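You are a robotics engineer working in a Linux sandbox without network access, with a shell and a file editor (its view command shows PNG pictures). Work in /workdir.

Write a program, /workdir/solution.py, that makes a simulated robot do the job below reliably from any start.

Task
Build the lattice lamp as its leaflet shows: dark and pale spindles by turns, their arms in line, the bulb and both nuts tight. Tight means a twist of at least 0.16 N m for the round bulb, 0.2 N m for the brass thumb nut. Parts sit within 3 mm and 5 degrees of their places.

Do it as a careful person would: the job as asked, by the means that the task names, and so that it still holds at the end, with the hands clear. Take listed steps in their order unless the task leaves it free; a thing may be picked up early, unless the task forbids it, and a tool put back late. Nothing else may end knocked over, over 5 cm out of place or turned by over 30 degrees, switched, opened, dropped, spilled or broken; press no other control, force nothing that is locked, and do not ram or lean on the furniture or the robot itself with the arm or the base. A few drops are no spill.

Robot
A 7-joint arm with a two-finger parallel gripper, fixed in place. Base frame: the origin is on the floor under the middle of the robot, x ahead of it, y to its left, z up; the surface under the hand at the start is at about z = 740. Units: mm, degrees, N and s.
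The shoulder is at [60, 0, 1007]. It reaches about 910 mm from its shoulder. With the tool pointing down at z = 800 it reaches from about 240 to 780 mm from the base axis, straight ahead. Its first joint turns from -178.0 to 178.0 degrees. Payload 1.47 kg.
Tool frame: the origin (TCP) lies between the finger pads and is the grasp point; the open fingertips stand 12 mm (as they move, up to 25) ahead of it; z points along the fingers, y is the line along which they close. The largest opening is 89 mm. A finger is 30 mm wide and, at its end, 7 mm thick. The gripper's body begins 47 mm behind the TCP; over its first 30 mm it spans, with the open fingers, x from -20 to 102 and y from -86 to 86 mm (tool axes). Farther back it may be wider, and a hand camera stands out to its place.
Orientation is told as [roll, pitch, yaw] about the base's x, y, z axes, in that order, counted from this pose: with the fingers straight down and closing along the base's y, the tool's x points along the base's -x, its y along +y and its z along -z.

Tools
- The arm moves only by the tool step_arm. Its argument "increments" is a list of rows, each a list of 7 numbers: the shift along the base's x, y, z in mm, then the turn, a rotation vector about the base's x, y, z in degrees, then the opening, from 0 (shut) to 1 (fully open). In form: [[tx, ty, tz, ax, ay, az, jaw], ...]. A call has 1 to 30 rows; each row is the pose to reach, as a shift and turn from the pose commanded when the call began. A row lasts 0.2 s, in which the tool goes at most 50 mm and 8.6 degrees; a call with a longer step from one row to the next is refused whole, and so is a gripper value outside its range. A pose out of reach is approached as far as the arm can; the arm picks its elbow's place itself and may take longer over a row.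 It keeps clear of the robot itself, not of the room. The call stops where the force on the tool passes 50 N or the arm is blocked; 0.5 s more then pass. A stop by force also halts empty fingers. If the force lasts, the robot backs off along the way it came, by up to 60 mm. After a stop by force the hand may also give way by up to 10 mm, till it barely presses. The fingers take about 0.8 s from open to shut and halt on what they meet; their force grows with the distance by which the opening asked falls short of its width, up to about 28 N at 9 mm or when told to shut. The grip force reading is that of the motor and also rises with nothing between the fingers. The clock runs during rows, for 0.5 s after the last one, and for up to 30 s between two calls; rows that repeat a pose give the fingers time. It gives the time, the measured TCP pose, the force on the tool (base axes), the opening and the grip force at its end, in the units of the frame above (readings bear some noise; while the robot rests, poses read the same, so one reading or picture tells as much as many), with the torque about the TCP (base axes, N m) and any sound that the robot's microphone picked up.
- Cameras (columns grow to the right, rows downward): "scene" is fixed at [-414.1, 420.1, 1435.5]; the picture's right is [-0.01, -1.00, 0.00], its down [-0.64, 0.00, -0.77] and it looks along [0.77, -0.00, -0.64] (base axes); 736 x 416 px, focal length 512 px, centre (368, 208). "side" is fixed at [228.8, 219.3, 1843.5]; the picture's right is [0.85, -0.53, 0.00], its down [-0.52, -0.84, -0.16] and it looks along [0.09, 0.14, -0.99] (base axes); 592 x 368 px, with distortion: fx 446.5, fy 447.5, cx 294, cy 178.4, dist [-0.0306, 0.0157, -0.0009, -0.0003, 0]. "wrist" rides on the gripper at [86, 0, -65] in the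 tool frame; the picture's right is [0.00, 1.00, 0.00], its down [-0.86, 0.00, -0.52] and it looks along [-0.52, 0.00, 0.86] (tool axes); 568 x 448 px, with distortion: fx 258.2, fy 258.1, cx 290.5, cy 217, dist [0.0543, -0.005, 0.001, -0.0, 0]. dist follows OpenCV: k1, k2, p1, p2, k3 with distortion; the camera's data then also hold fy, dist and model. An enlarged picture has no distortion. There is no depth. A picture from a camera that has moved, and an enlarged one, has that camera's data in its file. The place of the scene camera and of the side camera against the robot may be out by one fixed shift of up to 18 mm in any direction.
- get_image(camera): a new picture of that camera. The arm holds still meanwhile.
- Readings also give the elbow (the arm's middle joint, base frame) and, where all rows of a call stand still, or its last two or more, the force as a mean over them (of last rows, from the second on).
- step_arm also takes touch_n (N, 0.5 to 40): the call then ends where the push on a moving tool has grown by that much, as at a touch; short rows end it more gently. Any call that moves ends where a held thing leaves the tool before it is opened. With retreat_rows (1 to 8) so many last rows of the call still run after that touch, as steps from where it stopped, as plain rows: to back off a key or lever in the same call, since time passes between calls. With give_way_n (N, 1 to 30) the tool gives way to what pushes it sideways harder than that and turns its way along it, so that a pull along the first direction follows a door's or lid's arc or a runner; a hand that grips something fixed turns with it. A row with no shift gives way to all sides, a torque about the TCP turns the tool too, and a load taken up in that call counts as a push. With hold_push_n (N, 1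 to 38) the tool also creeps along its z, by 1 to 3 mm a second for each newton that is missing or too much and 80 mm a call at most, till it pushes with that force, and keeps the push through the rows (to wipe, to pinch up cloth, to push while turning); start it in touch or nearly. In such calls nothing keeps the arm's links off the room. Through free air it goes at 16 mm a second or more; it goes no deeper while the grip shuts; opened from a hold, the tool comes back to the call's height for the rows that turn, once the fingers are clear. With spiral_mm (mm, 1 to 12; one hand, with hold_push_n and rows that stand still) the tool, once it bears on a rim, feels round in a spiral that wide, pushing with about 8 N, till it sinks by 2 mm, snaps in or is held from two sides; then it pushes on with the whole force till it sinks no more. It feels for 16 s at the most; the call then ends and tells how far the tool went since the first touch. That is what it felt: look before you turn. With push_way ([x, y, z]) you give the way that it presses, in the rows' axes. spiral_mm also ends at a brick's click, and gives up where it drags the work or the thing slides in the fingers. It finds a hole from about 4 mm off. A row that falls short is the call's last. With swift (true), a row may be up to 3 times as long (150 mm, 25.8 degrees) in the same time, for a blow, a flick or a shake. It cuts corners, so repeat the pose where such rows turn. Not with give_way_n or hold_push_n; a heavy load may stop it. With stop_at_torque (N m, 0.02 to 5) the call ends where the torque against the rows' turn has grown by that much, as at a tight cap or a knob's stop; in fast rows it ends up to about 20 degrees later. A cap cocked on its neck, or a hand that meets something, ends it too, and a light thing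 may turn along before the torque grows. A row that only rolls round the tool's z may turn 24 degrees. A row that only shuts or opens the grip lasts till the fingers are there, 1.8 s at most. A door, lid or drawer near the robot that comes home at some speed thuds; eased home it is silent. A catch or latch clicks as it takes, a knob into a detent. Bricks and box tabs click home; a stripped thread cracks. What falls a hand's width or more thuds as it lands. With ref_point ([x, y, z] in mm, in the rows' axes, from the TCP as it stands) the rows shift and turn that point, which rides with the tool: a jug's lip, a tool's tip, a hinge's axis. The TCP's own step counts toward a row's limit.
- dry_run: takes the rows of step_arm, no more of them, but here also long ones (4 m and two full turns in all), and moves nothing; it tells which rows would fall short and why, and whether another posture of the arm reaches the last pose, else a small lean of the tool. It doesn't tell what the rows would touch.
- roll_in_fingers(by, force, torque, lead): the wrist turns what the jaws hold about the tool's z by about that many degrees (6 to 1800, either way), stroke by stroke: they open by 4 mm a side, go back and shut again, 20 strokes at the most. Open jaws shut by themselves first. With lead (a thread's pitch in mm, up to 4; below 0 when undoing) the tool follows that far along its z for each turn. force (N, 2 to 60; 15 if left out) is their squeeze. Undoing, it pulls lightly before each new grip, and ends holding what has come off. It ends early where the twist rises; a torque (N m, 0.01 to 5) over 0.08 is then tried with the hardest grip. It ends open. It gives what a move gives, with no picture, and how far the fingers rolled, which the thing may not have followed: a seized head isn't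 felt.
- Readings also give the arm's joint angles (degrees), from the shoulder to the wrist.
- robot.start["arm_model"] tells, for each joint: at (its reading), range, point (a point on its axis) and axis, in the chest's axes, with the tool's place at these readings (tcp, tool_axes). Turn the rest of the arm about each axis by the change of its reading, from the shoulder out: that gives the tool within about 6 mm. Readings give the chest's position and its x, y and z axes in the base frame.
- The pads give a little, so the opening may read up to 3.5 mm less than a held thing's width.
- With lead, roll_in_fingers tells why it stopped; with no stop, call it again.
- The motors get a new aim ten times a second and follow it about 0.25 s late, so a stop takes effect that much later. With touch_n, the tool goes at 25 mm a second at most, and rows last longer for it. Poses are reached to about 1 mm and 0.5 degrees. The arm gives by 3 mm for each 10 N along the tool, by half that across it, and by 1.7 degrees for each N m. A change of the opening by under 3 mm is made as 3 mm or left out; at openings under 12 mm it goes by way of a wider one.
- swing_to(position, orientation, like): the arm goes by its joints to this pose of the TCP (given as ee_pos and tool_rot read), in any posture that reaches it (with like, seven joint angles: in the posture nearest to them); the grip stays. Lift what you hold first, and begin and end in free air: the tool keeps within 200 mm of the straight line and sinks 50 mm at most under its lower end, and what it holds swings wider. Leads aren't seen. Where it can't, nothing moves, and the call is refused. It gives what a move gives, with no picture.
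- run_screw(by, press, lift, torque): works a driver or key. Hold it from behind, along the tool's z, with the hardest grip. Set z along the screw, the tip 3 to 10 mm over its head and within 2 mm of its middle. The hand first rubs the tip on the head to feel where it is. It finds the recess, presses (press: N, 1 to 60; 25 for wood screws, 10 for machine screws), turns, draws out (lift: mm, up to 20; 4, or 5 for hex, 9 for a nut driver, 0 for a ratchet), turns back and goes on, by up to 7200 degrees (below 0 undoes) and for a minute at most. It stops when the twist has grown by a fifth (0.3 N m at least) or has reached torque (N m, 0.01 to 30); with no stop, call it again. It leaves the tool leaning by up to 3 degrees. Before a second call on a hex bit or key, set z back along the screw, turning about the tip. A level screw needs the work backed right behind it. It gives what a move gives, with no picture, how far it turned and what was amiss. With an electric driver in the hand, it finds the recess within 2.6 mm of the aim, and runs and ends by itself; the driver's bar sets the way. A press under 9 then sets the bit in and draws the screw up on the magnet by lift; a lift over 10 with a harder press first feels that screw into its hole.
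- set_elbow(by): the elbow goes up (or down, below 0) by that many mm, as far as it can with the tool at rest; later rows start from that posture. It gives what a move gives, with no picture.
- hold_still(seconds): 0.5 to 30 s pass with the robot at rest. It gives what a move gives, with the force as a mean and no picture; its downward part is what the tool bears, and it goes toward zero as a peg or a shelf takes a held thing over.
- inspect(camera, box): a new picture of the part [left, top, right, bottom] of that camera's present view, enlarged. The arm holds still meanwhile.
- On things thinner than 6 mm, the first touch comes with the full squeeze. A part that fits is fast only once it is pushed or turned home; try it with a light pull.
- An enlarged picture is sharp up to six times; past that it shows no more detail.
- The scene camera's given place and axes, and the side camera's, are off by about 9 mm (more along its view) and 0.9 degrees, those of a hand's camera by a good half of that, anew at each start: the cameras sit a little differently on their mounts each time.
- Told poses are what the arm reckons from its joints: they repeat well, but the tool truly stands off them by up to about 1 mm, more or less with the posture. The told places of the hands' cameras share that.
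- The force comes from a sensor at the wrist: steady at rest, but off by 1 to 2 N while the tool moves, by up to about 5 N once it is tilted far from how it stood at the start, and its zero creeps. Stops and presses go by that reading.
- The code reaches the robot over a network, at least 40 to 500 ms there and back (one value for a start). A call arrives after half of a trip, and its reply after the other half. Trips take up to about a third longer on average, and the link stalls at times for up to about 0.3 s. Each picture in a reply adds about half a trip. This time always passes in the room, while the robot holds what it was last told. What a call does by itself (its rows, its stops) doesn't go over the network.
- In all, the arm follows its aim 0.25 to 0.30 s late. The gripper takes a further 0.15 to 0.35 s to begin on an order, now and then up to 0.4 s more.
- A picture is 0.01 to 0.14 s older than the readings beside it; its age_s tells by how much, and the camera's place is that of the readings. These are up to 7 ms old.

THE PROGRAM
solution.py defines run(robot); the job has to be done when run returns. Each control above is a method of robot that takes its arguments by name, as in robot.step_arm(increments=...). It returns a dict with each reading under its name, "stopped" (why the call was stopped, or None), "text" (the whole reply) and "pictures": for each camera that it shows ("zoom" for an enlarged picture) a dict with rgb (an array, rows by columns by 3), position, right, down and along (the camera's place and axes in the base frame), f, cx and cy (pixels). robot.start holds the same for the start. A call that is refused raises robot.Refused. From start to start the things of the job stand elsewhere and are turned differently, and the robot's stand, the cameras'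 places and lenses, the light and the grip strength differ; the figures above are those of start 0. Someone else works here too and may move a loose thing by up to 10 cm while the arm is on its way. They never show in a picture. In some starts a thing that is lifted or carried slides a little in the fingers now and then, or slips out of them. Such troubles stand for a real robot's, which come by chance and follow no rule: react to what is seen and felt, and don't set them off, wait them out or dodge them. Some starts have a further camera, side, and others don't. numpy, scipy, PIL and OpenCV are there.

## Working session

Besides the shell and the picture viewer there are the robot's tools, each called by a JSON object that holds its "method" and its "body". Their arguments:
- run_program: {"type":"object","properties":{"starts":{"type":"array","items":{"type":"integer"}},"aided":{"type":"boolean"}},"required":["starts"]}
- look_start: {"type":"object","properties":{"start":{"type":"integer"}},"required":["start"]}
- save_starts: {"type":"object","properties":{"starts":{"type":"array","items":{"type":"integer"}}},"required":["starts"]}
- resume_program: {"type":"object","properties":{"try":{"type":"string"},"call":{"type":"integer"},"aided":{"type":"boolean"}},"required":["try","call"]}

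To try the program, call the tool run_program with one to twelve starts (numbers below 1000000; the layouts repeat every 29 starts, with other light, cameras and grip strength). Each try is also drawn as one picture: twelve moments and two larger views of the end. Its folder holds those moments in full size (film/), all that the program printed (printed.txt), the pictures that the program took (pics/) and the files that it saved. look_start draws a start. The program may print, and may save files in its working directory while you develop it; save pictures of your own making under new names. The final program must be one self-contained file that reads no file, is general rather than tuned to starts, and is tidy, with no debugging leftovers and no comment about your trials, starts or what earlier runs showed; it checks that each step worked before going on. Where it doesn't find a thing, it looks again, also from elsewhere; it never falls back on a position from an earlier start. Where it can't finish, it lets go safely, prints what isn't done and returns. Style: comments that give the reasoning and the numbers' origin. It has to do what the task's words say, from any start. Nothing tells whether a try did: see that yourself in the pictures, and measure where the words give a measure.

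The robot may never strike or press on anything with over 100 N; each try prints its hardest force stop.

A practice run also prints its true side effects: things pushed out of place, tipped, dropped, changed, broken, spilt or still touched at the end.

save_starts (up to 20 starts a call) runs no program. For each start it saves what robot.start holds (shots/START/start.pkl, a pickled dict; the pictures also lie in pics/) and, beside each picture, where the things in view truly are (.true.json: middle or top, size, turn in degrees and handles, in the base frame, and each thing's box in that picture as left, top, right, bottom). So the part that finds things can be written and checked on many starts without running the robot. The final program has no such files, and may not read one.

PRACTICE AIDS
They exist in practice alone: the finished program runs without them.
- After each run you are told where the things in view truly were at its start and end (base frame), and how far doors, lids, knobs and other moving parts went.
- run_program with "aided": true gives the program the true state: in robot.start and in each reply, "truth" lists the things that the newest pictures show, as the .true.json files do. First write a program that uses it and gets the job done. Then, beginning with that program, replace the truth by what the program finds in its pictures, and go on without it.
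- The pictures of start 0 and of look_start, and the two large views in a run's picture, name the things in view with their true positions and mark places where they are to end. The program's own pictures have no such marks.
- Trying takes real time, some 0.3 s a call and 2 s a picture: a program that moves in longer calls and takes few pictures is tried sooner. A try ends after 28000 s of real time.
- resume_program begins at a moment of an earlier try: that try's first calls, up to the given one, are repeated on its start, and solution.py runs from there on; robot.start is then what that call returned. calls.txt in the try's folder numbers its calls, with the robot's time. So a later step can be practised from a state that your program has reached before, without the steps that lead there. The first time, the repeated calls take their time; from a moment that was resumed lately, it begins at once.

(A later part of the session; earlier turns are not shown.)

```bash
cd /workdir && cat src/50_arm.py src/60_plan.py
```

```text
# ---------------------------------------------------------------------------
# Moving the arm.
# ---------------------------------------------------------------------------
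TOOL_DOWN = turn('y', 180.)     # the pose that told orientations are counted from
FULL_OPENING = 89.
SPAN = 646.     # from shoulder to wrist, with the elbow still bent by 10 degrees


class Arm:
    """The robot's controls in terms of tool poses."""

    def __init__(self, robot):
        self.robot = robot
        self.jaw, self.elbow_roll = 1., 0.
        self.note(robot.start)
        self.aim, self.free_force = self.pose, np.zeros(3)
        model = robot.start['arm_model']
        self.shoulder = np.array(robot.start['chest position']) + model['point'][0]
        self.camera = Camera(robot.start['pictures']['wrist'], self.pose)

    def note(self, reply):
        self.reply = reply
        self.pose = shift(*reply['ee_pos'])
        self.pose[:3, :3] = Rotation.from_euler('xyz', reply['tool_rot'], degrees=True).as_matrix()
        self.pose = self.pose @ TOOL_DOWN
        self.opening = reply['gripper_width']
        self.force, self.torque = np.array(reply['wrist_force']), np.array(reply['ft_torque'])
        self.joints = np.array(reply['joint angles'])
        return reply['stopped']

    def rest(self):
        """Let the arm settle, which takes it longer than a call lasts, and read where it is.

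        Rows count from the pose last commanded, which the joints' steps of 0.1 degrees miss by up to
        0.5 mm.  So that aim is kept track of, and drawn only part of the way to each reading."""
        self.note(self.robot.hold_still(seconds=.5))
        miss = untwist(inverse(self.aim) @ self.pose)
        if np.linalg.norm(self.force - self.free_force) < 4:
            self.aim = self.aim @ twist(miss * (.4 if np.linalg.norm(miss[:3]) < 1.3 else .8))

    def view(self, picture):
        return View(picture, self.pose, self.opening, self.camera)

    def wide(self):
        self.rest()
        return self.view(self.robot.get_image(camera='wrist')['pictures']['wrist'])

    def zoom(self, points, margin=12.):
        """An enlarged picture of the points and so many mm around them."""
        self.rest()
        camera = self.camera
        local = apply(inverse(self.pose @ camera.mount @ camera.error), points)
        scale = camera.f / np.maximum(local[:, 2:], 20.)
        uv = camera.middle + scale * local[:, :2]
        low, high = np.clip([(uv - scale * margin).min(axis=0), (uv + scale * margin).max(axis=0)], 0, camera.size)
        size = camera.size * np.clip(((high - low) / camera.size).max(), .2, 1.)
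        corner = np.clip((low + high - size) / 2, 0, camera.size - size)
        box = [int(v) for v in np.r_[corner, corner + size]]
        return self.view(self.robot.inspect(camera='wrist', box=box)['pictures']['zoom'])

    def posture(self, T):
        """Wrist point, forearm direction, distance from the shoulder, wrist bend and roll, elbow up.

        From the arm's model: upper arm 298, forearm 351 with its axis 12.7 degrees off the line
        to the elbow, and a wrist that lies 247 behind the TCP and 76 beside the tool's axis."""
        z, x = T[..., :3, 2], T[..., :3, 0]
        wrist = knuckle = T[..., :3, 3] - 247 * z
        for _ in range(5):
            line = wrist - self.shoulder
            span = np.linalg.norm(line, axis=-1)
            corner = np.arccos(np.clip((span ** 2 + 351 ** 2 - 298 ** 2) / (2 * 351 * span), -1, 1))
            pitch = (np.arcsin(line[..., 2] / span) - corner - np.radians(12.7))[..., None]
            forearm = np.cos(pitch) * unit(line * [1, 1, 0]) + np.sin(pitch) * UP
            cos = (forearm * z).sum(axis=-1)
            outward = np.cross(z, unit(np.cross(UP, line)))
            across = forearm - cos[..., None] * z
            forward = (across * outward).sum(axis=-1)
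            # As the wrist straightens and bends back, the arm keeps to the plane of shoulder and tool.
            beside = unit(across + np.maximum(.4 - forward, 0.)[..., None] * outward)
            wrist = knuckle - 76 * beside
        roll = np.arctan2((np.cross(beside, x) * z).sum(axis=-1), (beside * x).sum(axis=-1))
        return wrist, forearm, span, np.degrees(np.arctan2(forward, cos)), np.degrees(roll)

    def strain(self, T):
        """A cost for each pose that grows toward the arm's limits and is endless beyond them."""
        wrist, forearm, span, bend, roll = self.posture(T)
        sideways = np.degrees(np.arcsin(np.clip((T[..., :3, 2] * unit(np.cross(UP, forearm))).sum(axis=-1), -1, 1)))
        near = np.minimum(*(np.linalg.norm((P - self.shoulder)[..., :2], axis=-1) for P in (wrist, T[..., :3, 3])))
        # Each limit with the stretch before it over which the cost rises to 1.
        limits = [(span, SPAN, 28.), (np.abs(roll), 181., 35.), (-bend, 10., 45.), (bend, 135., 20.),
                  (np.abs(sideways), 80., 45.), (-near, -170., 70.)]
        return sum(np.where(value < limit, np.maximum(1 - (limit - value) / stretch, 0.), np.inf)
                   for value, limit, stretch in limits)

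    def polar(self, T):
        """A pose as bearing and distance from the first joint, height, the tool's lean (2) and its roll."""
        line = T[:3, 3] - self.shoulder
        R = turn('z', -bearing(line))[:3, :3] @ T[:3, :3]
        axis = np.cross(-UP, R[:, 2])
        lean = unit(axis) * angle_between(-UP, R[:, 2])
        upright = Rotation.from_rotvec(-lean, degrees=True).as_matrix() @ R
        return np.array([bearing(line), np.hypot(*line[:2]), T[2, 3], lean[0], lean[1], -bearing(upright[:, 0])])

    def from_polar(self, v):
        lean = twist(np.r_[0, 0, 0, np.radians(v[3:5]), 0])
        return (shift(*self.shoulder[:2], v[2]) @ turn('z', v[0]) @ shift(v[1]) @ lean
                @ turn('z', -v[5]) @ turn('x', 180.))

    def arc(self, start, end):
        """Poses round the first joint; the roll takes the way that the last joint allows."""
        a, b = self.polar(start), self.polar(end)
        a[5] = self.joints[6] + wrap(a[5] - self.joints[6])
        roll = self.posture(end)[4]
        b[5] = roll + wrap(b[5] - roll)
        fine = [self.from_polar(a + t * (b - a)) for t in np.linspace(0, 1, 9)]
        count = 8 * max(self.steps(p, q, 42., 7.5) for p, q in zip(fine, fine[1:]))
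        return [self.from_polar(a + t * (b - a)) for t in np.linspace(0, 1, int(count) + 2)[1:]]

    @staticmethod
    def steps(start, end, mm, degrees):
        change = untwist(inverse(start) @ end)
        return max(np.linalg.norm(change[:3]) / mm, np.degrees(np.linalg.norm(change[3:])) / degrees)

    def line(self, start, end, mm=35.):
        count = int(self.steps(start, end, mm, min(7.5, mm / 3))) + 1
        spin = untwist(inverse(start) @ end) * [0, 0, 0, 1, 1, 1]
        return [shift(*t * (end[:3, 3] - start[:3, 3])) @ start @ twist(t * spin)
                for t in np.linspace(0, 1, count + 1)[1:]]

    def rows(self, poses, origin):
        return [[float(v) for v in np.r_[T[:3, 3] - origin[:3, 3],
                                         np.degrees(untwist(T @ inverse(origin))[3:]), self.jaw]] for T in poses]

    def command(self, control, **arguments):
        """Run one of the controls that choose their own way; tells why it stopped."""
        stopped = self.note(getattr(self.robot, control)(**arguments))
        self.aim = self.pose
        return stopped

    def follow(self, poses, **options):
        """Go through the poses; tells why the arm stopped, if it did."""
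        while poses:
            # A call's turn is kept under half a turn, where rotation vectors flip.
            count = 1
            while count < min(len(poses), 30) and self.steps(self.aim, poses[count], 1e9, 150.) < 1:
                count += 1
            stopped = self.note(self.robot.step_arm(increments=self.rows(poses[:count], self.aim), **options))
            lost = stopped or 'hold_push_n' in options or self.steps(poses[count - 1], self.pose, 10., 4.) > 1
            self.aim = self.pose if lost else poses[count - 1]
            if stopped:
                return stopped
            poses = poses[count:]
        return None

    def glide(self, target, mm=35., **options):
        return self.follow(self.line(self.aim, target, mm), **options)

    def raise_elbow(self):
        """The arm's model holds with the elbow on top; it drifts from there on long ways."""
        roll = self.joints[2]
        if 20 < abs(roll) < 160 and abs(roll - self.elbow_roll) > 15 and abs(self.joints[1]) > 12:
            self.command('set_elbow', by=200)
            self.elbow_roll = self.joints[2]

    def untwist_shoulder(self):
        """Swing to the same tool pose with the third joint back at its middle; needs free air."""
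        like = [bearing(self.pose[:3, 3] - self.shoulder), 0., 0., self.joints[3], 0., *self.joints[5:]]
        with contextlib.suppress(self.robot.Refused):       # then the arm works on as it is
            self.command('swing_to', position=self.reply['ee_pos'], orientation=self.reply['tool_rot'],
                         like=[float(angle) for angle in like])

    def set_opening(self, width):
        self.jaw = float(np.clip(width / FULL_OPENING, 0., 1.))
        return self.follow([self.aim])


# ---------------------------------------------------------------------------
# Choosing grips and ways.
# ---------------------------------------------------------------------------
class Hitch(Exception):
    """A step did not go as expected, at the hand or else at the given spot."""

    def __init__(self, text, spot=None):
        super().__init__(text)
        self.spot = spot


REGRASP = 4.    # the cost of standing a part up and taking it anew
CEILING = TABLE + 440.      # from here the held panel clears the finished lamp
Plan = collections.namedtuple('Plan', 'cost thing grip source goal base final')
Way = collections.namedtuple('Way', 'cost legs')


class Planner:
    """Rates tool poses by the arm's reach and the hand's room."""

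    def __init__(self, arm, table):
        self.arm, self.table = arm, table
        self.failures = collections.Counter()       # added costs of the grips that went wrong on a thing

    def costs(self, relief, tools, gap, rise):
        """For tool poses that are come to from so far above."""
        cost = np.maximum(self.arm.strain(tools), self.arm.strain(shift(z=rise) @ tools))
        fingers, body = hand_points(round(gap) - 2)
        wrist, forearm = self.arm.posture(tools)[:2]
        ball = np.vstack([circle(70., -20., 25.)[0], circle(45., -60., 25.)[0]])
        at_wrist = np.tile(np.eye(4), (len(tools), 1, 1))
        at_wrist[:, :3, 3] = wrist
        for poses, points, weight in ((tools, fingers, .5), (tools, body, 1.5), (at_wrist, ball, 1.5)):
            open_ = np.isfinite(cost)
            cost[open_] += weight * relief.crowding(poses[open_], points)
        return cost

    def turning(self, tools):
        """Of poses that are much alike, the one with the least turn from the hand's present pose wins."""
        return .06 * (3 - (tools[..., :3, :3] * self.arm.pose[:3, :3]).sum(axis=(-1, -2)))

    def rate(self, relief, kind, pose, options, rise, skews=(0.,)):
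        """For each grip its least cost on a part at this pose, and the part's pose as the grip would have it.

        That is one of its symmetric poses, or one that is a little skew: the pads square a loose part."""
        holds = np.array([[grip.tool @ shift(z=fingertip(grip.width)) @ turn('x', skew) @ shift(z=-fingertip(grip.width))
                           for skew in skews] for grip in options])
        tools = ((pose @ symmetries(kind))[:, None] @ holds[:, None]).reshape(len(options), -1, 4, 4)
        cost = self.costs(relief, tools.reshape(-1, 4, 4), max(grip.gap for grip in options), rise)
        cost = cost.reshape(len(options), -1) + np.where(tools[..., 2, 2] < -.2, 0., np.inf)
        cost += .5 * (np.degrees(np.arccos(np.clip(-tools[..., 2, 2], -1, 1))) / 50.) ** 2
        cost += self.turning(tools) + np.resize(np.abs(skews) / 2., cost.shape[1])
        return cost.min(axis=1), np.array([T[k] @ inverse(grip.tool) for T, k, grip in zip(tools, cost.argmin(axis=1), options)])

    def easiest(self, tools, gap):
        """The index of the best one among these poses of the empty hand."""
        cost = self.costs(Relief(self.table.things), np.array(tools), gap, 0.) + self.turning(np.array(tools))
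        if not np.isfinite(cost.min()):
            raise Hitch('the hand has no room')
        return cost.argmin()

    def has_room(self, thing, tool, gap):
        relief = Relief(self.table.others(thing))
        return all(relief.room([tool], points)[0] > 0 for points in hand_points(round(gap) - 4))

    def stations(self, thing, relief, bare=False):
        """Places where a part can be stood up and taken anew, each with a cost, its base and a list of poses."""
        table, holes = self.table, []
        if 'spindle' in thing.kind:
            holes = [(rack, apply(rack.pose, [x, 0, 20 - TENON])) for rack in table.all('rack') for x in RACK_HOLES]
        elif thing.kind == 'bulb':
            holes = [(holder, apply(holder.pose, [0, 0, HOLDER_FLOOR])) for holder in table.all('holder')]
        elif thing.kind == 'panel' and not bare:
            return [(0., stand, [stand.pose @ shift(z=STAND_FLOOR)]) for stand in table.all('stand')]
        holes = [(base, p) for base, p in holes if not bare
                 and all(other.shape.distance(apply(inverse(other.pose), p + 18 * UP)) > 12 for other in table.others(thing, base))]
        spots = grid(700., 35.) + [*self.arm.shoulder[:2], TABLE]
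        spots = spots[table.on_top(spots) > thing.shape.radius + 40]
        ring = np.vstack([circle(r, 9., 12.)[0] for r in spaced(0., min(thing.shape.solids[0].half[0], 25.) + 25, 12.)])
        spots = [(None, p) for p in spots[relief.room([shift(*p) for p in spots], ring) >= 15]]

        def handy(place):
            return (abs(np.linalg.norm((place[1] - self.arm.shoulder)[:2]) - 470)
                    + .3 * np.linalg.norm(place[1] - thing.centre))

        def fitting(base, p):
            if thing.kind == 'bulb' and not base:
                return [shift(*p) @ attitude for attitude in resting('bulb')[1][::2]]
            turns = range(0, 180, 15) if len(symmetries(thing.kind)) < 24 else (0,)
            poses = np.array([shift(*p) @ turn('z', yaw) for yaw in turns])
            if thing.shape.radius > 100:
                poses = poses[relief.room(shift(z=9.) @ poses, thing.shape.skin) >= 15]
            return list(poses)

        # On the bare table a spindle stands on a tenon 7 mm across and the bulb only lies, so holes go first.
        found = []
        for extra, places in ((0., holes), (4. * thing.kind.endswith(('spindle', 'bulb')), spots)):
            stations = ((extra, base, fitting(base, p)) for base, p in sorted(places, key=handy))
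            found += itertools.islice((station for station in stations if station[2]), 3)
        return found

    def plan(self, thing, goal, base, rise, begun=None):
        """The best way to get the thing to the goal: at once, or else first to a station.

        A grip that is begun is kept against what one step of margin can cost."""
        relief = Relief(self.table.others(thing))
        options = grips(thing.kind)
        own = np.array([grip.cost + self.failures[thing, grip] - 2.5 * (grip is begun) for grip in options])
        take, sources = self.rate(relief, thing.kind, thing.pose, options, 50., (0., 5., -5.))
        put, goals = np.full(len(options), np.inf), np.zeros_like(sources)
        final = np.flatnonzero([grip.final for grip in options])
        put[final], goals[final] = self.rate(relief, thing.kind, goal, [options[k] for k in final], rise)
        k = (own + take + put).argmin()
        best = Plan((own + take + put)[k], thing, options[k], sources[k], goals[k], base, True)
        first, second = (np.argsort(own + cost)[:count] for cost, count in ((take, 10), (put, 4)))
        least = REGRASP + (own + take).min() + (own + put).min()
        for extra, station, poses in self.stations(thing, relief, thing.kind == 'panel') if least < best.cost else ():
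            for pose in poses if least + extra < best.cost else ():
                via, places = self.rate(relief, thing.kind, pose, [options[k] for k in np.r_[first, second]], 50.)
                down, on = (own + take)[first] + via[:len(first)], (own + put)[second] + via[len(first):]
                cost, k = REGRASP + extra + down.min() + on.min(), first[down.argmin()]
                if cost < best.cost:
                    best = Plan(cost, thing, options[k], sources[k], places[down.argmin()], station, False)
        return best

    def aside(self, thing, grip, bare):
        """The best way to stand the held part down, if wished on the bare table."""
        relief, plans = Relief(self.table.others(thing)), []
        for extra, station, poses in self.stations(thing, relief, bare):
            for pose in poses:
                cost, goal = self.rate(relief, thing.kind, pose, [grip], 50.)
                plans.append(Plan(extra + cost[0], thing, grip, None, goal[0], station, False))
        return min(plans, key=lambda plan: plan.cost, default=None)

    def footing(self, panel, holds):
        """A pose on the bare table in which the panel can be held by each of these grips."""
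        relief = Relief(self.table.others(panel))
        poses = np.array([pose @ flip for _, _, station in self.stations(panel, relief, True)
                          for pose in station for flip in symmetries('panel')])
        cost = sum(self.costs(relief, poses @ grip.tool, grip.gap, 50.) for grip in holds)
        return poses[(cost + self.turning(poses @ holds[0].tool)).argmin()]

    def vantages(self, spot, distance, count):
        """Tool poses from which the camera looks down at a spot on a slant, from sides far apart."""
        sides = np.arange(0., 360., 15.)
        eyes = [shift(*spot) @ turn('z', side) @ turn('y', slant) @ shift(z=distance) @ turn('x', 180.) @ turn('z', roll)
                for side in sides for slant in (45., 35.) for roll in range(0, 360, 30)]
        tools = np.array(eyes) @ inverse(self.arm.camera.mount)
        cost = self.costs(Relief(self.table.things), tools, FULL_OPENING, 0.) + 2 * (1 + tools[:, 2, 2])
        cost, tools = cost.reshape(len(sides), -1), tools.reshape(len(sides), -1, 4, 4)
        chosen, least = [], cost.min(axis=1)
        while len(chosen) < count and np.isfinite(least.min()):
            chosen.append(least.argmin())
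            apart = np.abs(wrap(sides - sides[chosen[-1]]))
            least = least + np.where(apart < 20, np.inf, 60. / np.maximum(apart, 1.))
        outward = bearing(spot - self.arm.shoulder)
        return [tools[k, cost[k].argmin()] for k in sorted(chosen, key=lambda k: (sides[k] - outward) % 360)]

    def within_reach(self, poses):
        """The poses, drawn toward the first joint where they are too far out."""
        poses = np.array(poses)
        for _ in range(80):
            far = self.arm.posture(poses)[2] > SPAN
            poses[far, :2, 3] -= 3. * unit(poses[far, :2, 3] - self.arm.shoulder[:2])
        return list(poses)

    def way(self, target, held=None):
        """Legs from here to the target; each lists its poses, and whether the way to them is narrow."""
        arm, relief = self.arm, Relief(self.table.others(held))
        points = np.vstack(hand_points(round(arm.opening)))
        if held:
            points = np.vstack([points, thinned(apply(inverse(arm.pose) @ held.pose, held.shape.skin), 4.)])

        def at(height, pose):
            return pose if height is None else shift(z=height - pose[2, 3]) @ pose

        def rated(start, *legs):
            legs = [self.within_reach(leg) for leg in legs[:-1]] + [self.within_reach(legs[-1])[:-1] + legs[-1][-1:]]
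            poses = [start] + sum(legs, [])
            rows = [np.minimum(relief.crowding(arm.line(p, q, 11.), points), 6.) for p, q in zip(poses, poses[1:])]
            narrow = (row.max() > 1. for row in rows)
            return Way(sum((row + 2. * row ** 3).sum() for row in rows), [list(zip(leg, narrow)) for leg in legs])

        def overhead(end):
            """Up, round the first joint and down; a longer way clears any small part that may have been moved into it."""
            far = np.linalg.norm((end - arm.pose)[:2, 3]) > 60.
            floor = far * (TABLE + 100. - min((points @ T[2, :3]).min() for T in (arm.pose, end)))
            ways, level = [], max(arm.pose[2, 3], end[2, 3], floor)
            direct = [None] * bool(min(arm.pose[2, 3], end[2, 3]) > floor)
            for height in direct + list(np.arange(level, max(level + 1, CEILING), 20.)):
                a, b = at(height, arm.pose), at(height, end)
                cost, legs = rated(arm.pose, arm.line(arm.pose, a), arm.arc(a, b), arm.line(b, end))
                ways.append(Way(cost + .1 * len(ways), legs))
                if cost < .1:
                    break
            return min(ways, key=lambda way: way.cost)

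        best = overhead(target)
        if best.cost < 12. or arm.posture(at(CEILING, target))[2] < SPAN:
            return best.legs
        # The arm can't reach high enough to come straight down, and is least exact when stretched out.
        # So a level stretch from one side is tried.
        best = best._replace(cost=best.cost + 5.)
        gates = [at(height, target @ turn('z', angle) @ shift(230.) @ turn('z', -angle))
                 for height in np.arange(target[2, 3], CEILING, 30.) for angle in range(0, 360, 30)]
        endings = [(rated(gate, arm.line(gate, at(gate[2, 3], target)), arm.line(at(gate[2, 3], target), target)), gate)
                   for gate in gates if arm.posture(gate)[2] < SPAN]
        for ending, gate in sorted(endings, key=lambda pair: pair[0].cost)[:3]:
            approach = overhead(gate)
            best = min(best, Way(approach.cost + ending.cost, approach.legs + ending.legs), key=lambda way: way.cost)
        return best.legs
```

```bash
cd /workdir && cat src/70_work.py src/45_grips.py
```

```text
# ---------------------------------------------------------------------------
# Handling the parts.
# ---------------------------------------------------------------------------
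LOOKOUT = TABLE + 340.      # clears the leaflet, the tallest thing
# Level offsets at which a hole is felt for; the chamfers catch a part from about 1 mm off.
TAPS = np.vstack([np.zeros((1, 3)), circle(1.4, 0., 1.5)[0][::2], circle(2.8, 0., 1.6)[0]])


def squared(seen, planned):
    """A part's pose in the closed hand: the pads centre it, and leave it its place and lean in their plane."""
    change = untwist(seen @ inverse(planned))
    return twist(change * [1, 0, 1, 0, 1, 0]) @ planned


def twin(kind, pose, like):
    """Of the poses in which a part looks as in this one, the nearest to the other."""
    alike = pose @ symmetries(kind)
    return alike[(alike[:, :3, :3] * like[:3, :3]).sum(axis=(1, 2)).argmax()]


def play(thing):
    """How freely a look from the grip's side may move a part; it shows the panel edge on only."""
    if thing.kind == 'panel':
        return doubt([.05, 2., .05, .5, .02, .5], thing.pose)
    return LEVEL if thing.lean < 20 or laid_flat(thing) is not None else FREE


class Worker:
    """Looks for things, takes them and puts them down."""

    def __init__(self, robot):
        self.robot = robot
        self.arm = Arm(robot)
        self.table = Table(self.arm.camera)
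        self.planner = Planner(self.arm, self.table)
        self.held = self.grip = self.in_hand = None
        self.sweeps = 0
        scene = robot.start['pictures']['scene']        # the fixed camera is aimed at the work
        eye, along = np.array(scene['position']), np.array(scene['along'])
        self.middle = eye + along * (TABLE - eye[2]) / along[2]

    def rise(self):
        """Straight up, to above everything on the table."""
        arm = self.arm
        arm.follow(self.planner.within_reach(arm.line(arm.pose, shift(z=max(0., LOOKOUT - arm.pose[2, 3])) @ arm.pose)))
        arm.raise_elbow()
        self.track()

    def travel(self, target, loosely=False):
        arm = self.arm
        if abs(arm.joints[2]) > 85:
            # At 420 mm from the first joint the upper arm stands upright, so it can turn on the spot.
            self.go(arm.from_polar(arm.polar(arm.pose) * [1, 0, 0, 0, 0, 1] + [0, 420., LOOKOUT + 70., 0, 0, 0]))
            arm.untwist_shoulder()
        self.go(target)
        self.check('the pose is out of reach' if arm.steps(arm.pose, target, 5., 3.) > 1 and not loosely else None)

    def go(self, target):
        arm = self.arm
        arm.raise_elbow()
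        self.track()
        for leg in self.planner.way(target, self.held):
            for narrow, rows in itertools.groupby(leg, key=lambda row: row[1]):
                poses = [row[0] for row in rows]
                if len(poses) > 1 or arm.steps(arm.pose, poses[0], 1., .5) > 1:
                    self.check(arm.follow(poses, touch_n=10.) if narrow else arm.follow(poses))
        arm.raise_elbow()

    def track(self):
        if self.held:
            self.held.pose = self.arm.pose @ self.in_hand

    def check(self, stopped):
        """Raise a hitch if a move was cut short or the part is out of the hand."""
        self.track()
        if self.held and (self.arm.opening < max(self.grip.width - 5., 1.) or 'left' in (stopped or '')):
            self.table.things.remove(self.held)
            self.held = None
            raise Hitch('the part slipped out')
        if stopped:
            raise Hitch(stopped)

    def sweep(self):
        """Pictures of the whole table from two arcs round the robot, each time from a little elsewhere."""
        arm, views = self.arm, []
        middle = bearing(self.middle - arm.shoulder) + (0, 6, -4)[self.sweeps % 3]
        self.sweeps += 1
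        self.rise()
        arm.set_opening(FULL_OPENING)
        for azimuth, distance, heading in ([(14 * k - 9, 400., 90) for k in range(-4, 5)]
                                           + [(11 * k + 6, 590., -90) for k in range(5, -6, -1)]):
            lookout = hand_pose((distance, 0., LOOKOUT), heading, -15.)
            arm.follow(arm.arc(arm.pose, shift(*arm.shoulder[:2]) @ turn('z', middle + azimuth) @ lookout))
            views.append(arm.wide())
        return views

    def study(self, spot, reach, count):
        """Enlarged pictures of a spot's surroundings from several sides."""
        views = []
        self.rise()
        self.arm.set_opening(FULL_OPENING)
        for pose in self.planner.vantages(spot, 330., count):
            self.travel(pose, loosely=True)
            views.append(self.arm.zoom([spot], reach))
            align(views[-1], self.table.landmarks(), self.table.things)
        return views

    def survey(self):
        """Find the plinth, learn from it how the camera sits, and find all else."""
        arm, table = self.arm, self.table
        while not table.plinth:
            if self.sweeps == 3:
                raise Hitch('the plinth is not to be seen')
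            views = self.sweep()
            table.find_plinth(views, self.middle)
        table.things = [table.plinth]
        fingers = []
        for opening in (50., 20.):
            arm.set_opening(opening)
            fingers.append(arm.zoom(apply(arm.pose, finger_outline(50.).ends.reshape(-1, 3)), 8.))
        table.calibrate(views, fingers)
        table.recognise(views, table.plinth.centre, 720.)
        self.search(KIT)

    def search(self, kinds):
        """Look for what is missing: closely where the pictures gave a hint of it, then on the whole table."""
        table = self.table
        for sweep in (False, True):
            if sweep and any(map(table.missing, kinds)):
                views = self.sweep()
                table.follow_plinth(views)
                table.review(views, table.plinth.centre, 620.)
            for spot in table.hints(kinds):
                if any(map(table.missing, kinds)):
                    table.recognise(self.study(spot, 110., 4), spot, 130.)

    def picture(self, thing, margin):
        return self.arm.zoom(apply(thing.pose, thing.shape.skin), margin)

    def confirm(self, thing, views):
        """Raise a hitch, and forget the thing, if the pictures do not show it."""
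        if match(thing, views, self.table.others(thing))[0] < (THERE if len(views) > 2 else .45):
            self.table.things.remove(thing)
            self.table.refuted.append(thing)
            raise Hitch('the part is not where it was', thing.centre)

    def look(self, thing):
        """Fit a loose thing from close by."""
        table, view = self.table, self.picture(thing, 12.)
        if thing.kind == 'panel':
            fit(thing, [view], table.others(thing), play(thing))
        else:
            table.settle(thing, [view], 5.)
        if 'spindle' in thing.kind and thing.lean < 20:
            table.find_arms(thing, [view])
        self.confirm(thing, [view])
        return view

    def take(self, plan, view):
        """Come down on a part, look once more and lift it."""
        arm, thing, grip = self.arm, plan.thing, plan.grip
        tool = plan.source @ grip.tool
        self.planner.failures[thing, grip] += 1.5       # should it come to this part again, another grip is tried
        self.check(arm.glide(shift(z=50) @ tool))
        self.check(arm.glide(tool, 5., touch_n=6.))
        close = self.picture(thing, 8.)
        fit(thing, [view, close], self.table.others(thing), play(thing), (1.5, 1., .6, .4, .3))
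        self.confirm(thing, [view, close])
        arm.set_opening(0.)
        arm.rest()
        if abs(arm.opening - grip.width) > min(3.2, grip.width - 1.):
            raise Hitch('the fingers did not close on the part')
        source = twin(thing.kind, thing.pose, plan.source)
        self.held, self.grip, self.in_hand = thing, grip, squared(inverse(arm.pose) @ source, inverse(grip.tool))
        self.check(arm.glide(shift(z=20) @ arm.aim, 5., touch_n=12.))
        self.check(arm.glide(shift(z=30) @ arm.aim, 15.))
        if self.table.over_plinth(source[:3, 3]):
            self.rise()

    def look_in_hand(self, view):
        """See whether the part has slid between the pads; the round bulb may also have rolled sideways."""
        thing, tool = self.held, self.arm.pose
        self.track()
        others, ball = self.table.others(thing), thing.kind == 'bulb'
        pivot, waist = tool @ shift(*apply(self.in_hand, self.grip.point)), shift(*self.grip.point)
        count = match(thing, [view], others)[1]
        scores = {thing: evidence(thing, [view], others)}
        # The more a trial may change, the more it has to gain; seen end on, a turn only heaps up edges.
        for leans, rolls, spread, handicap in (([0], [0], .1, .12), (range(-12, 13, 2), range(-9, 10, 3), 3., .16)):
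            trial = Thing(thing.kind, thing.pose)
            best_of(trial, [pivot @ turn('y', lean) @ inverse(pivot) @ thing.pose @ waist @ turn('x', roll) @ inverse(waist)
                            for lean in leans for roll in (rolls if ball else [0])],
                    grid(9., 1.)[:, [0, 2, 1]] @ tool[:3, :3].T, [view], others, .8)
            spreads = [2., 1., 2., spread, spread, spread] if ball else [2., .1, 2., .1, spread, .1]
            fit(trial, [view], others, doubt(spreads, tool), (1.2, .7, .5, .4, .3, .3))
            scores[trial] = evidence(trial, [view], others, count) - handicap * count
        self.in_hand = inverse(tool) @ max(scores, key=scores.get).pose
        self.track()
        if match(thing, [view], others)[0] < .4:
            raise Hitch('the part sits askew in the hand')

    def look_along_panel(self, view):
        """Of the held panel the camera sees one narrow end; where that stops tells how it has turned in the fingers."""
        panel = self.held
        self.track()
        others, pivot = self.table.others(panel), panel.pose @ shift(*self.grip.point)
        fit(panel, [view], others, doubt([.02, 1.5, .02, 1., .02, .02], panel.pose), (2., 1.2, .7, .5, .4, .3))
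        heights = np.arange(-70., 70., .5)
        end = apply(panel.pose, np.outer(heights, UP) + [panel.shape.solids[0].half[0], 0, 0])
        yellow = sample(view.tone, view.project(end)[0])[:, 2]
        foot = end[20 + np.convolve(yellow, np.repeat([1., -1.], 20), 'valid').argmax()]
        angles = np.arange(-10., 10., .1)
        poses = [pivot @ turn('y', angle) @ inverse(pivot) @ panel.pose for angle in angles]
        corners = view.project(np.array([apply(pose, [panel.shape.solids[0].half[0], 0, 0]) for pose in poses]))[0]
        panel.pose = poses[np.linalg.norm(corners - view.project(foot)[0], axis=1).argmin()]
        self.in_hand = inverse(self.arm.pose) @ panel.pose

    def carry(self, plan, height):
        """Bring the held part this high over its goal and look at both; gives the goal as then seen."""
        arm, thing, base, goal = self.arm, self.held, plan.base, plan.goal
        self.travel(shift(z=height) @ goal @ inverse(self.in_hand))
        foot = thing.shape.skin[thing.shape.skin[:, 2] < 1.]
        view = arm.zoom(np.vstack([apply(thing.pose, thing.shape.skin), apply(shift(z=-28.) @ thing.pose, foot)]), 14.)
        self.check(None)
        if thing.kind != 'panel':
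            self.look_in_hand(view)
        elif self.grip.final:
            self.look_along_panel(view)
        if base:
            relative = inverse(base.pose) @ goal
            share, count = self.table.refit(base, [view], doubt([1., 1., .3, .05, .05, .2]))
            if share < .35 and count > 40:
                raise Hitch('the place is not where it was')
            goal = base.pose @ relative
        if not self.planner.has_room(thing, goal @ inverse(self.in_hand), self.grip.gap):
            raise Hitch('as the part now sits, the hand has no room')
        return goal

    def press(self, tool, mm, force):
        """Go to the pose until the part touches; tells how far above the pose that was."""
        stopped = self.arm.glide(tool, mm, touch_n=force)
        self.check(None if 'as much as was asked' in (stopped or '') else stopped)
        return self.arm.pose[2, 3] - tool[2, 3]

    def enter(self, tool, entry):
        """Bring the part 4.5 mm into a hole that it meets so far above the tool's pose; gives that pose, corrected.

        The arm gives 3 mm for 10 N, so a part that misses bears on the rim with 15 N at most."""
        arm = self.arm
        self.press(shift(z=entry + 4.) @ tool, 5., 6.)
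        force, torque = arm.force, arm.torque
        for tap in TAPS:
            if tap.any():
                self.check(arm.follow([shift(z=entry + 3.) @ aimed, shift(*tap[:2], entry + 3.) @ tool]))
            aimed = shift(*tap) @ tool
            for _ in range(4):
                above = self.press(shift(z=entry - 4.5) @ aimed, 1.5, 14.)
                push = arm.force - force
                end_caught = self.held.shape.radius > 100 and abs((arm.torque - torque) @ tool[:3, 1]) > .25
                if above < 1.4 and push[2] < 3.5 and not end_caught:
                    return aimed
                if np.linalg.norm(push[:2]) < 1.:
                    break
                aimed = shift(*.8 * unit(push[:2])) @ aimed       # the chamfer pushes toward the hole's middle
        raise Hitch('the part does not go in')

    def lower(self, goal, entries):
        """Bring the held part down to the goal, through each hole that it meets on the way."""
        arm, tool = self.arm, goal @ inverse(self.in_hand)
        self.check(arm.glide(shift(z=arm.pose[2, 3] - tool[2, 3]) @ tool, 10.))
        for entry in entries:
            tool = self.enter(tool, entry)
        if arm.pose[2, 3] - tool[2, 3] > 7:
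            self.press(shift(z=4.) @ tool, 5., 8.)
        force = arm.force
        for depth in (2., 4.5, 7.):
            if self.press(shift(z=-depth) @ tool, 1.5, 9.) > depth + 2.5:
                raise Hitch('the part does not go home')
            if arm.force[2] - force[2] > 1.5 or arm.pose[2, 3] > tool[2, 3] + 1. - depth:
                break
        return arm.force - force

    def release(self, pose):
        """Let go of the part, which then has this pose, and back off."""
        arm = self.arm
        arm.set_opening(self.grip.gap)
        if self.held:
            self.held.pose, self.held = pose, None
        arm.glide(shift(z=15) @ arm.aim, 5.)
        arm.glide(shift(z=35) @ arm.aim, 15.)

    def deliver(self, plan, height, put):
        """Carry the part over its goal and put it in; after a miss it is looked at anew, as it may have slid."""
        goal = self.carry(plan, height)
        hover = self.arm.pose[2, 3]
        try:
            put(goal)
        except Hitch:
            if not self.held:
                raise
            self.check(self.arm.glide(shift(z=hover - self.arm.pose[2, 3]) @ self.arm.pose, 5.))
            goal = self.carry(plan._replace(goal=goal), height)
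            put(goal)
        return goal

    def stand(self, plan):
        """Stand the held part at a station."""
        entries = [TABLE + plan.base.shape.skin[:, 2].max() - plan.goal[2, 3]] if plan.base else []
        self.release(self.deliver(plan, sum(entries) + 20., lambda goal: self.lower(goal, entries)))

    def change_grip(self, grip):
        """Stand the panel on the table and move the fingers along it, open so little that they keep it upright."""
        arm, panel = self.arm, self.held
        pose = self.planner.footing(panel, (self.grip, grip))
        self.travel(shift(z=25.) @ pose @ inverse(self.in_hand))
        self.lower(pose, ())
        arm.set_opening(grip.gap)
        self.check(arm.glide(pose @ shift(self.grip.point[0] - grip.point[0], 0, -5.) @ grip.tool, 12.))
        self.check(arm.glide(pose @ grip.tool, 10.))
        arm.rest()
        arm.set_opening(0.)
        arm.rest()
        self.grip, self.in_hand = grip, squared(inverse(arm.pose) @ pose, inverse(grip.tool))
        self.check(arm.glide(shift(z=30) @ arm.aim, 8.))

    def set_down(self):
        """Be rid of the held part: at a station, or failing that by laying it on the bare table."""
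        thing = self.held
        try:
            self.rise()
            plan = self.planner.aside(thing, self.grip, False)
            if plan and np.isfinite(plan.cost):
                self.stand(plan)
        except Hitch as hitch:
            print(f'setting the {thing.kind} aside: {hitch}')
        if self.held:
            self.rise()
            plan = self.planner.aside(thing, self.grip, True)
            if not plan:
                raise Hitch('there is no room to lay the part down')
            tool = plan.goal @ inverse(self.in_hand)
            self.travel(shift(z=25.) @ tool, loosely=True)
            self.press(shift(z=-15.) @ tool, 3., 4.)
            self.release(plan.goal)
            self.table.things.remove(thing)     # it may topple, so it is looked for anew


# ---------------------------------------------------------------------------
# Ways to hold the parts, and the room that the hand needs.
# ---------------------------------------------------------------------------
def hand_pose(place, heading, tilt=0.):
    """Tool pose with the camera's side toward the heading; a positive tilt lowers that side."""
    return shift(*place) @ turn('z', heading) @ turn('y', tilt) @ turn('x', 180.)


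class Grip:
    """The tool's pose in a part's frame.

    The point lies on the pads, 'depth' behind the tips and 'aside' toward the camera.  A final grip
    is one that the part may be built in with; the others only serve to stand it up within reach."""

    def __init__(self, point, width, depth, tilt, heading=0., aside=0., cost=0., final=True, skew=0.):
        self.tool = (shift(*point) @ turn('x', skew) @ hand_pose((0, 0, 0), heading, tilt)
                     @ shift(-aside, 0., depth - fingertip(width)))
        self.point, self.width, self.tilt, self.final = point, width, tilt, final
        self.gap = width + (10. if width > 6 else 4.)       # the opening before and after; the panel has little room
        self.cost = cost + (tilt / 40.) ** 2 * .5 + abs(aside) / 16.


@functools.lru_cache(None)
def grips(kind):
    if 'spindle' in kind:
        # Flat on the block the pads fix the arms' line; on the top bead and collar they leave the heading free.
        found = [Grip((0, 0, 40), 17.5, 10, tilt) for tilt in range(-50, 51, 10)]
        found += [Grip((0, 0, 40), 17.5, 4, tilt, cost=.4) for tilt in range(-20, 21, 10)]
        found += [Grip((0, 0, 60), 16.6, 6, tilt, heading, np.clip(tilt / 3.5, -9, 9), .5, False)
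                  for tilt in (-45, -30, -15, 15, 30, 45) for heading in range(30, 151, 15)]
        found += [Grip((0, 0, 64), 16.6, 4, tilt, 90, -np.sign(tilt) * aside, 1., False)
                  for tilt, aside in ((60, 8), (-60, 8), (75, 6), (-75, 6), (90, 0), (-90, 0))]
    elif kind == 'post':
        found = [Grip((0, 0, 44), 23.6, 16, tilt) for tilt in range(-60, 61, 10)]
        found += [Grip((0, 0, 51), 23.6, 6, tilt, aside=-np.sign(tilt) * 8, cost=.5) for tilt in (-75, -60, -45, 45, 60, 75)]
    elif kind == 'bulb':
        # At a tilt near -53 the globe hides the cap from the camera.
        found = [Grip((0, 0, BULB_WAIST), 44.8, 12, tilt, cost=2.5 * (abs(tilt + 53) < 25), final=tilt == 0)
                 for tilt in range(-120, 121, 12)]
        found += [Grip((0, 0, BULB_WAIST), 44.8, 8, tilt, cost=3., final=False, skew=skew)
                  for tilt in range(-135, 136, 15) for skew in (-28, 28)]
    elif kind == 'nut':
        found = [Grip((0, 0, 7), 26., 4.5, tilt, cost=1.5 * abs(tilt)) for tilt in (0, -1.5, 1.5, -3, 3)]
        found += [Grip((0, 0, 9), 26., 3, tilt, aside=np.sign(tilt) * 8, final=False) for tilt in (-30, 30)]
    elif kind == 'panel':
        # Behind the top rail the fingers only have room upright, between the crest and a nut.  There the
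        # camera stands out beyond the panel's end and sees its foot.
        found = [Grip((70, 0, 143.5), 3., 6, 0)]
        found += [Grip((x, 0, 138), 3., 11, tilt, cost=abs(x - 30) / 150, final=False)
                  for x in (-76, -40, 0, 40, 76) for tilt in range(-75, 76, 15)]
    else:
        found = [Grip((x, 0, 3 + 16 * np.sin(np.radians(abs(tilt)))), 28., 0, tilt, cost=abs(x) / 30)
                 for x in range(-60, 61, 15) for tilt in range(-30, 31, 15)]
    body = hand_points(0)[1]
    return [grip for grip in found if SHAPES[kind].distance(apply(grip.tool, body)).min() > 5.]


@functools.lru_cache(None)
def symmetries(kind):
    """The moves after which a part looks and fits as before."""
    turns = [turn('z', angle) for angle in range(0, 360, 15 if kind in ('post', 'bulb', 'nut') else 180)]
    if kind == 'post' or 'spindle' in kind:
        middle = shift(*SHAPES[kind].centre)
        turns += [middle @ turn('y', 180.) @ inverse(middle) @ T for T in turns]
    return np.array(turns)


@functools.lru_cache(None)
def hand_points(opening):
    """Points on the fingers, and on the rest of the hand up to the wrist, in the tool's frame."""
    wrist = Lathe([(50, -295), (50, -185)])
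    return tuple(thinned(np.vstack([apply(solid.at, solid.skin(step)) for solid in solids]), .8 * step)
                 for solids, step in ((finger_boxes(opening), 4.5), (HAND_BODY + [wrist], 8.)))


class Relief:
    """The height of whatever stands on the table, widened by a few margins.

    Nothing is taken to be hollow underneath, so a pose that is clear can be left straight up."""
    CELL = 1.25
    MARGINS = (2., 4., 8., 15.)

    def __init__(self, things):
        P = np.vstack([apply(thing.pose, thing.shape.skin) for thing in things])
        self.corner = P[:, :2].min(axis=0) - 30.
        cells = ((P[:, :2] - self.corner) / self.CELL).astype(int)
        heights = np.zeros(cells.max(axis=0) + 24, np.int16)
        np.maximum.at(heights, tuple(cells.T), np.round(10 * (P[:, 2] - TABLE)).astype(np.int16))
        self.maps = [cv2.dilate(heights, cv2.getStructuringElement(cv2.MORPH_ELLIPSE, (2 * round(m / self.CELL) + 1,) * 2))
                     for m in self.MARGINS]

    def room(self, poses, points):
        """For each pose, the widest margin that the points keep; 0 where they touch."""
        poses = np.asarray(poses, np.float32)
        room = np.zeros(len(poses))
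        for first in range(0, len(poses), 200):
            T = poses[first:first + 200]
            x, y, z = (T[:, :3, :3] @ points.T.astype(np.float32) + T[:, :3, 3:]).transpose(1, 0, 2)
            rows, columns = (np.clip((v - np.float32(c)) / self.CELL, 0, n - 1).astype(np.int32)
                             for v, c, n in zip((x, y), self.corner, self.maps[0].shape))
            cells = rows * self.maps[0].shape[1] + columns
            for margin, heights in zip(self.MARGINS, self.maps):
                over = (z - heights.ravel()[cells] / np.float32(10)).min(axis=1) - TABLE
                room[first:first + 200][over > margin / 2] = margin
        return room

    def crowding(self, poses, points):
        """A cost for each pose that grows as its margin shrinks."""
        room = self.room(poses, points)
        return np.where(room > 0, 6. / np.maximum(room, 1.) - .4, np.inf)
```

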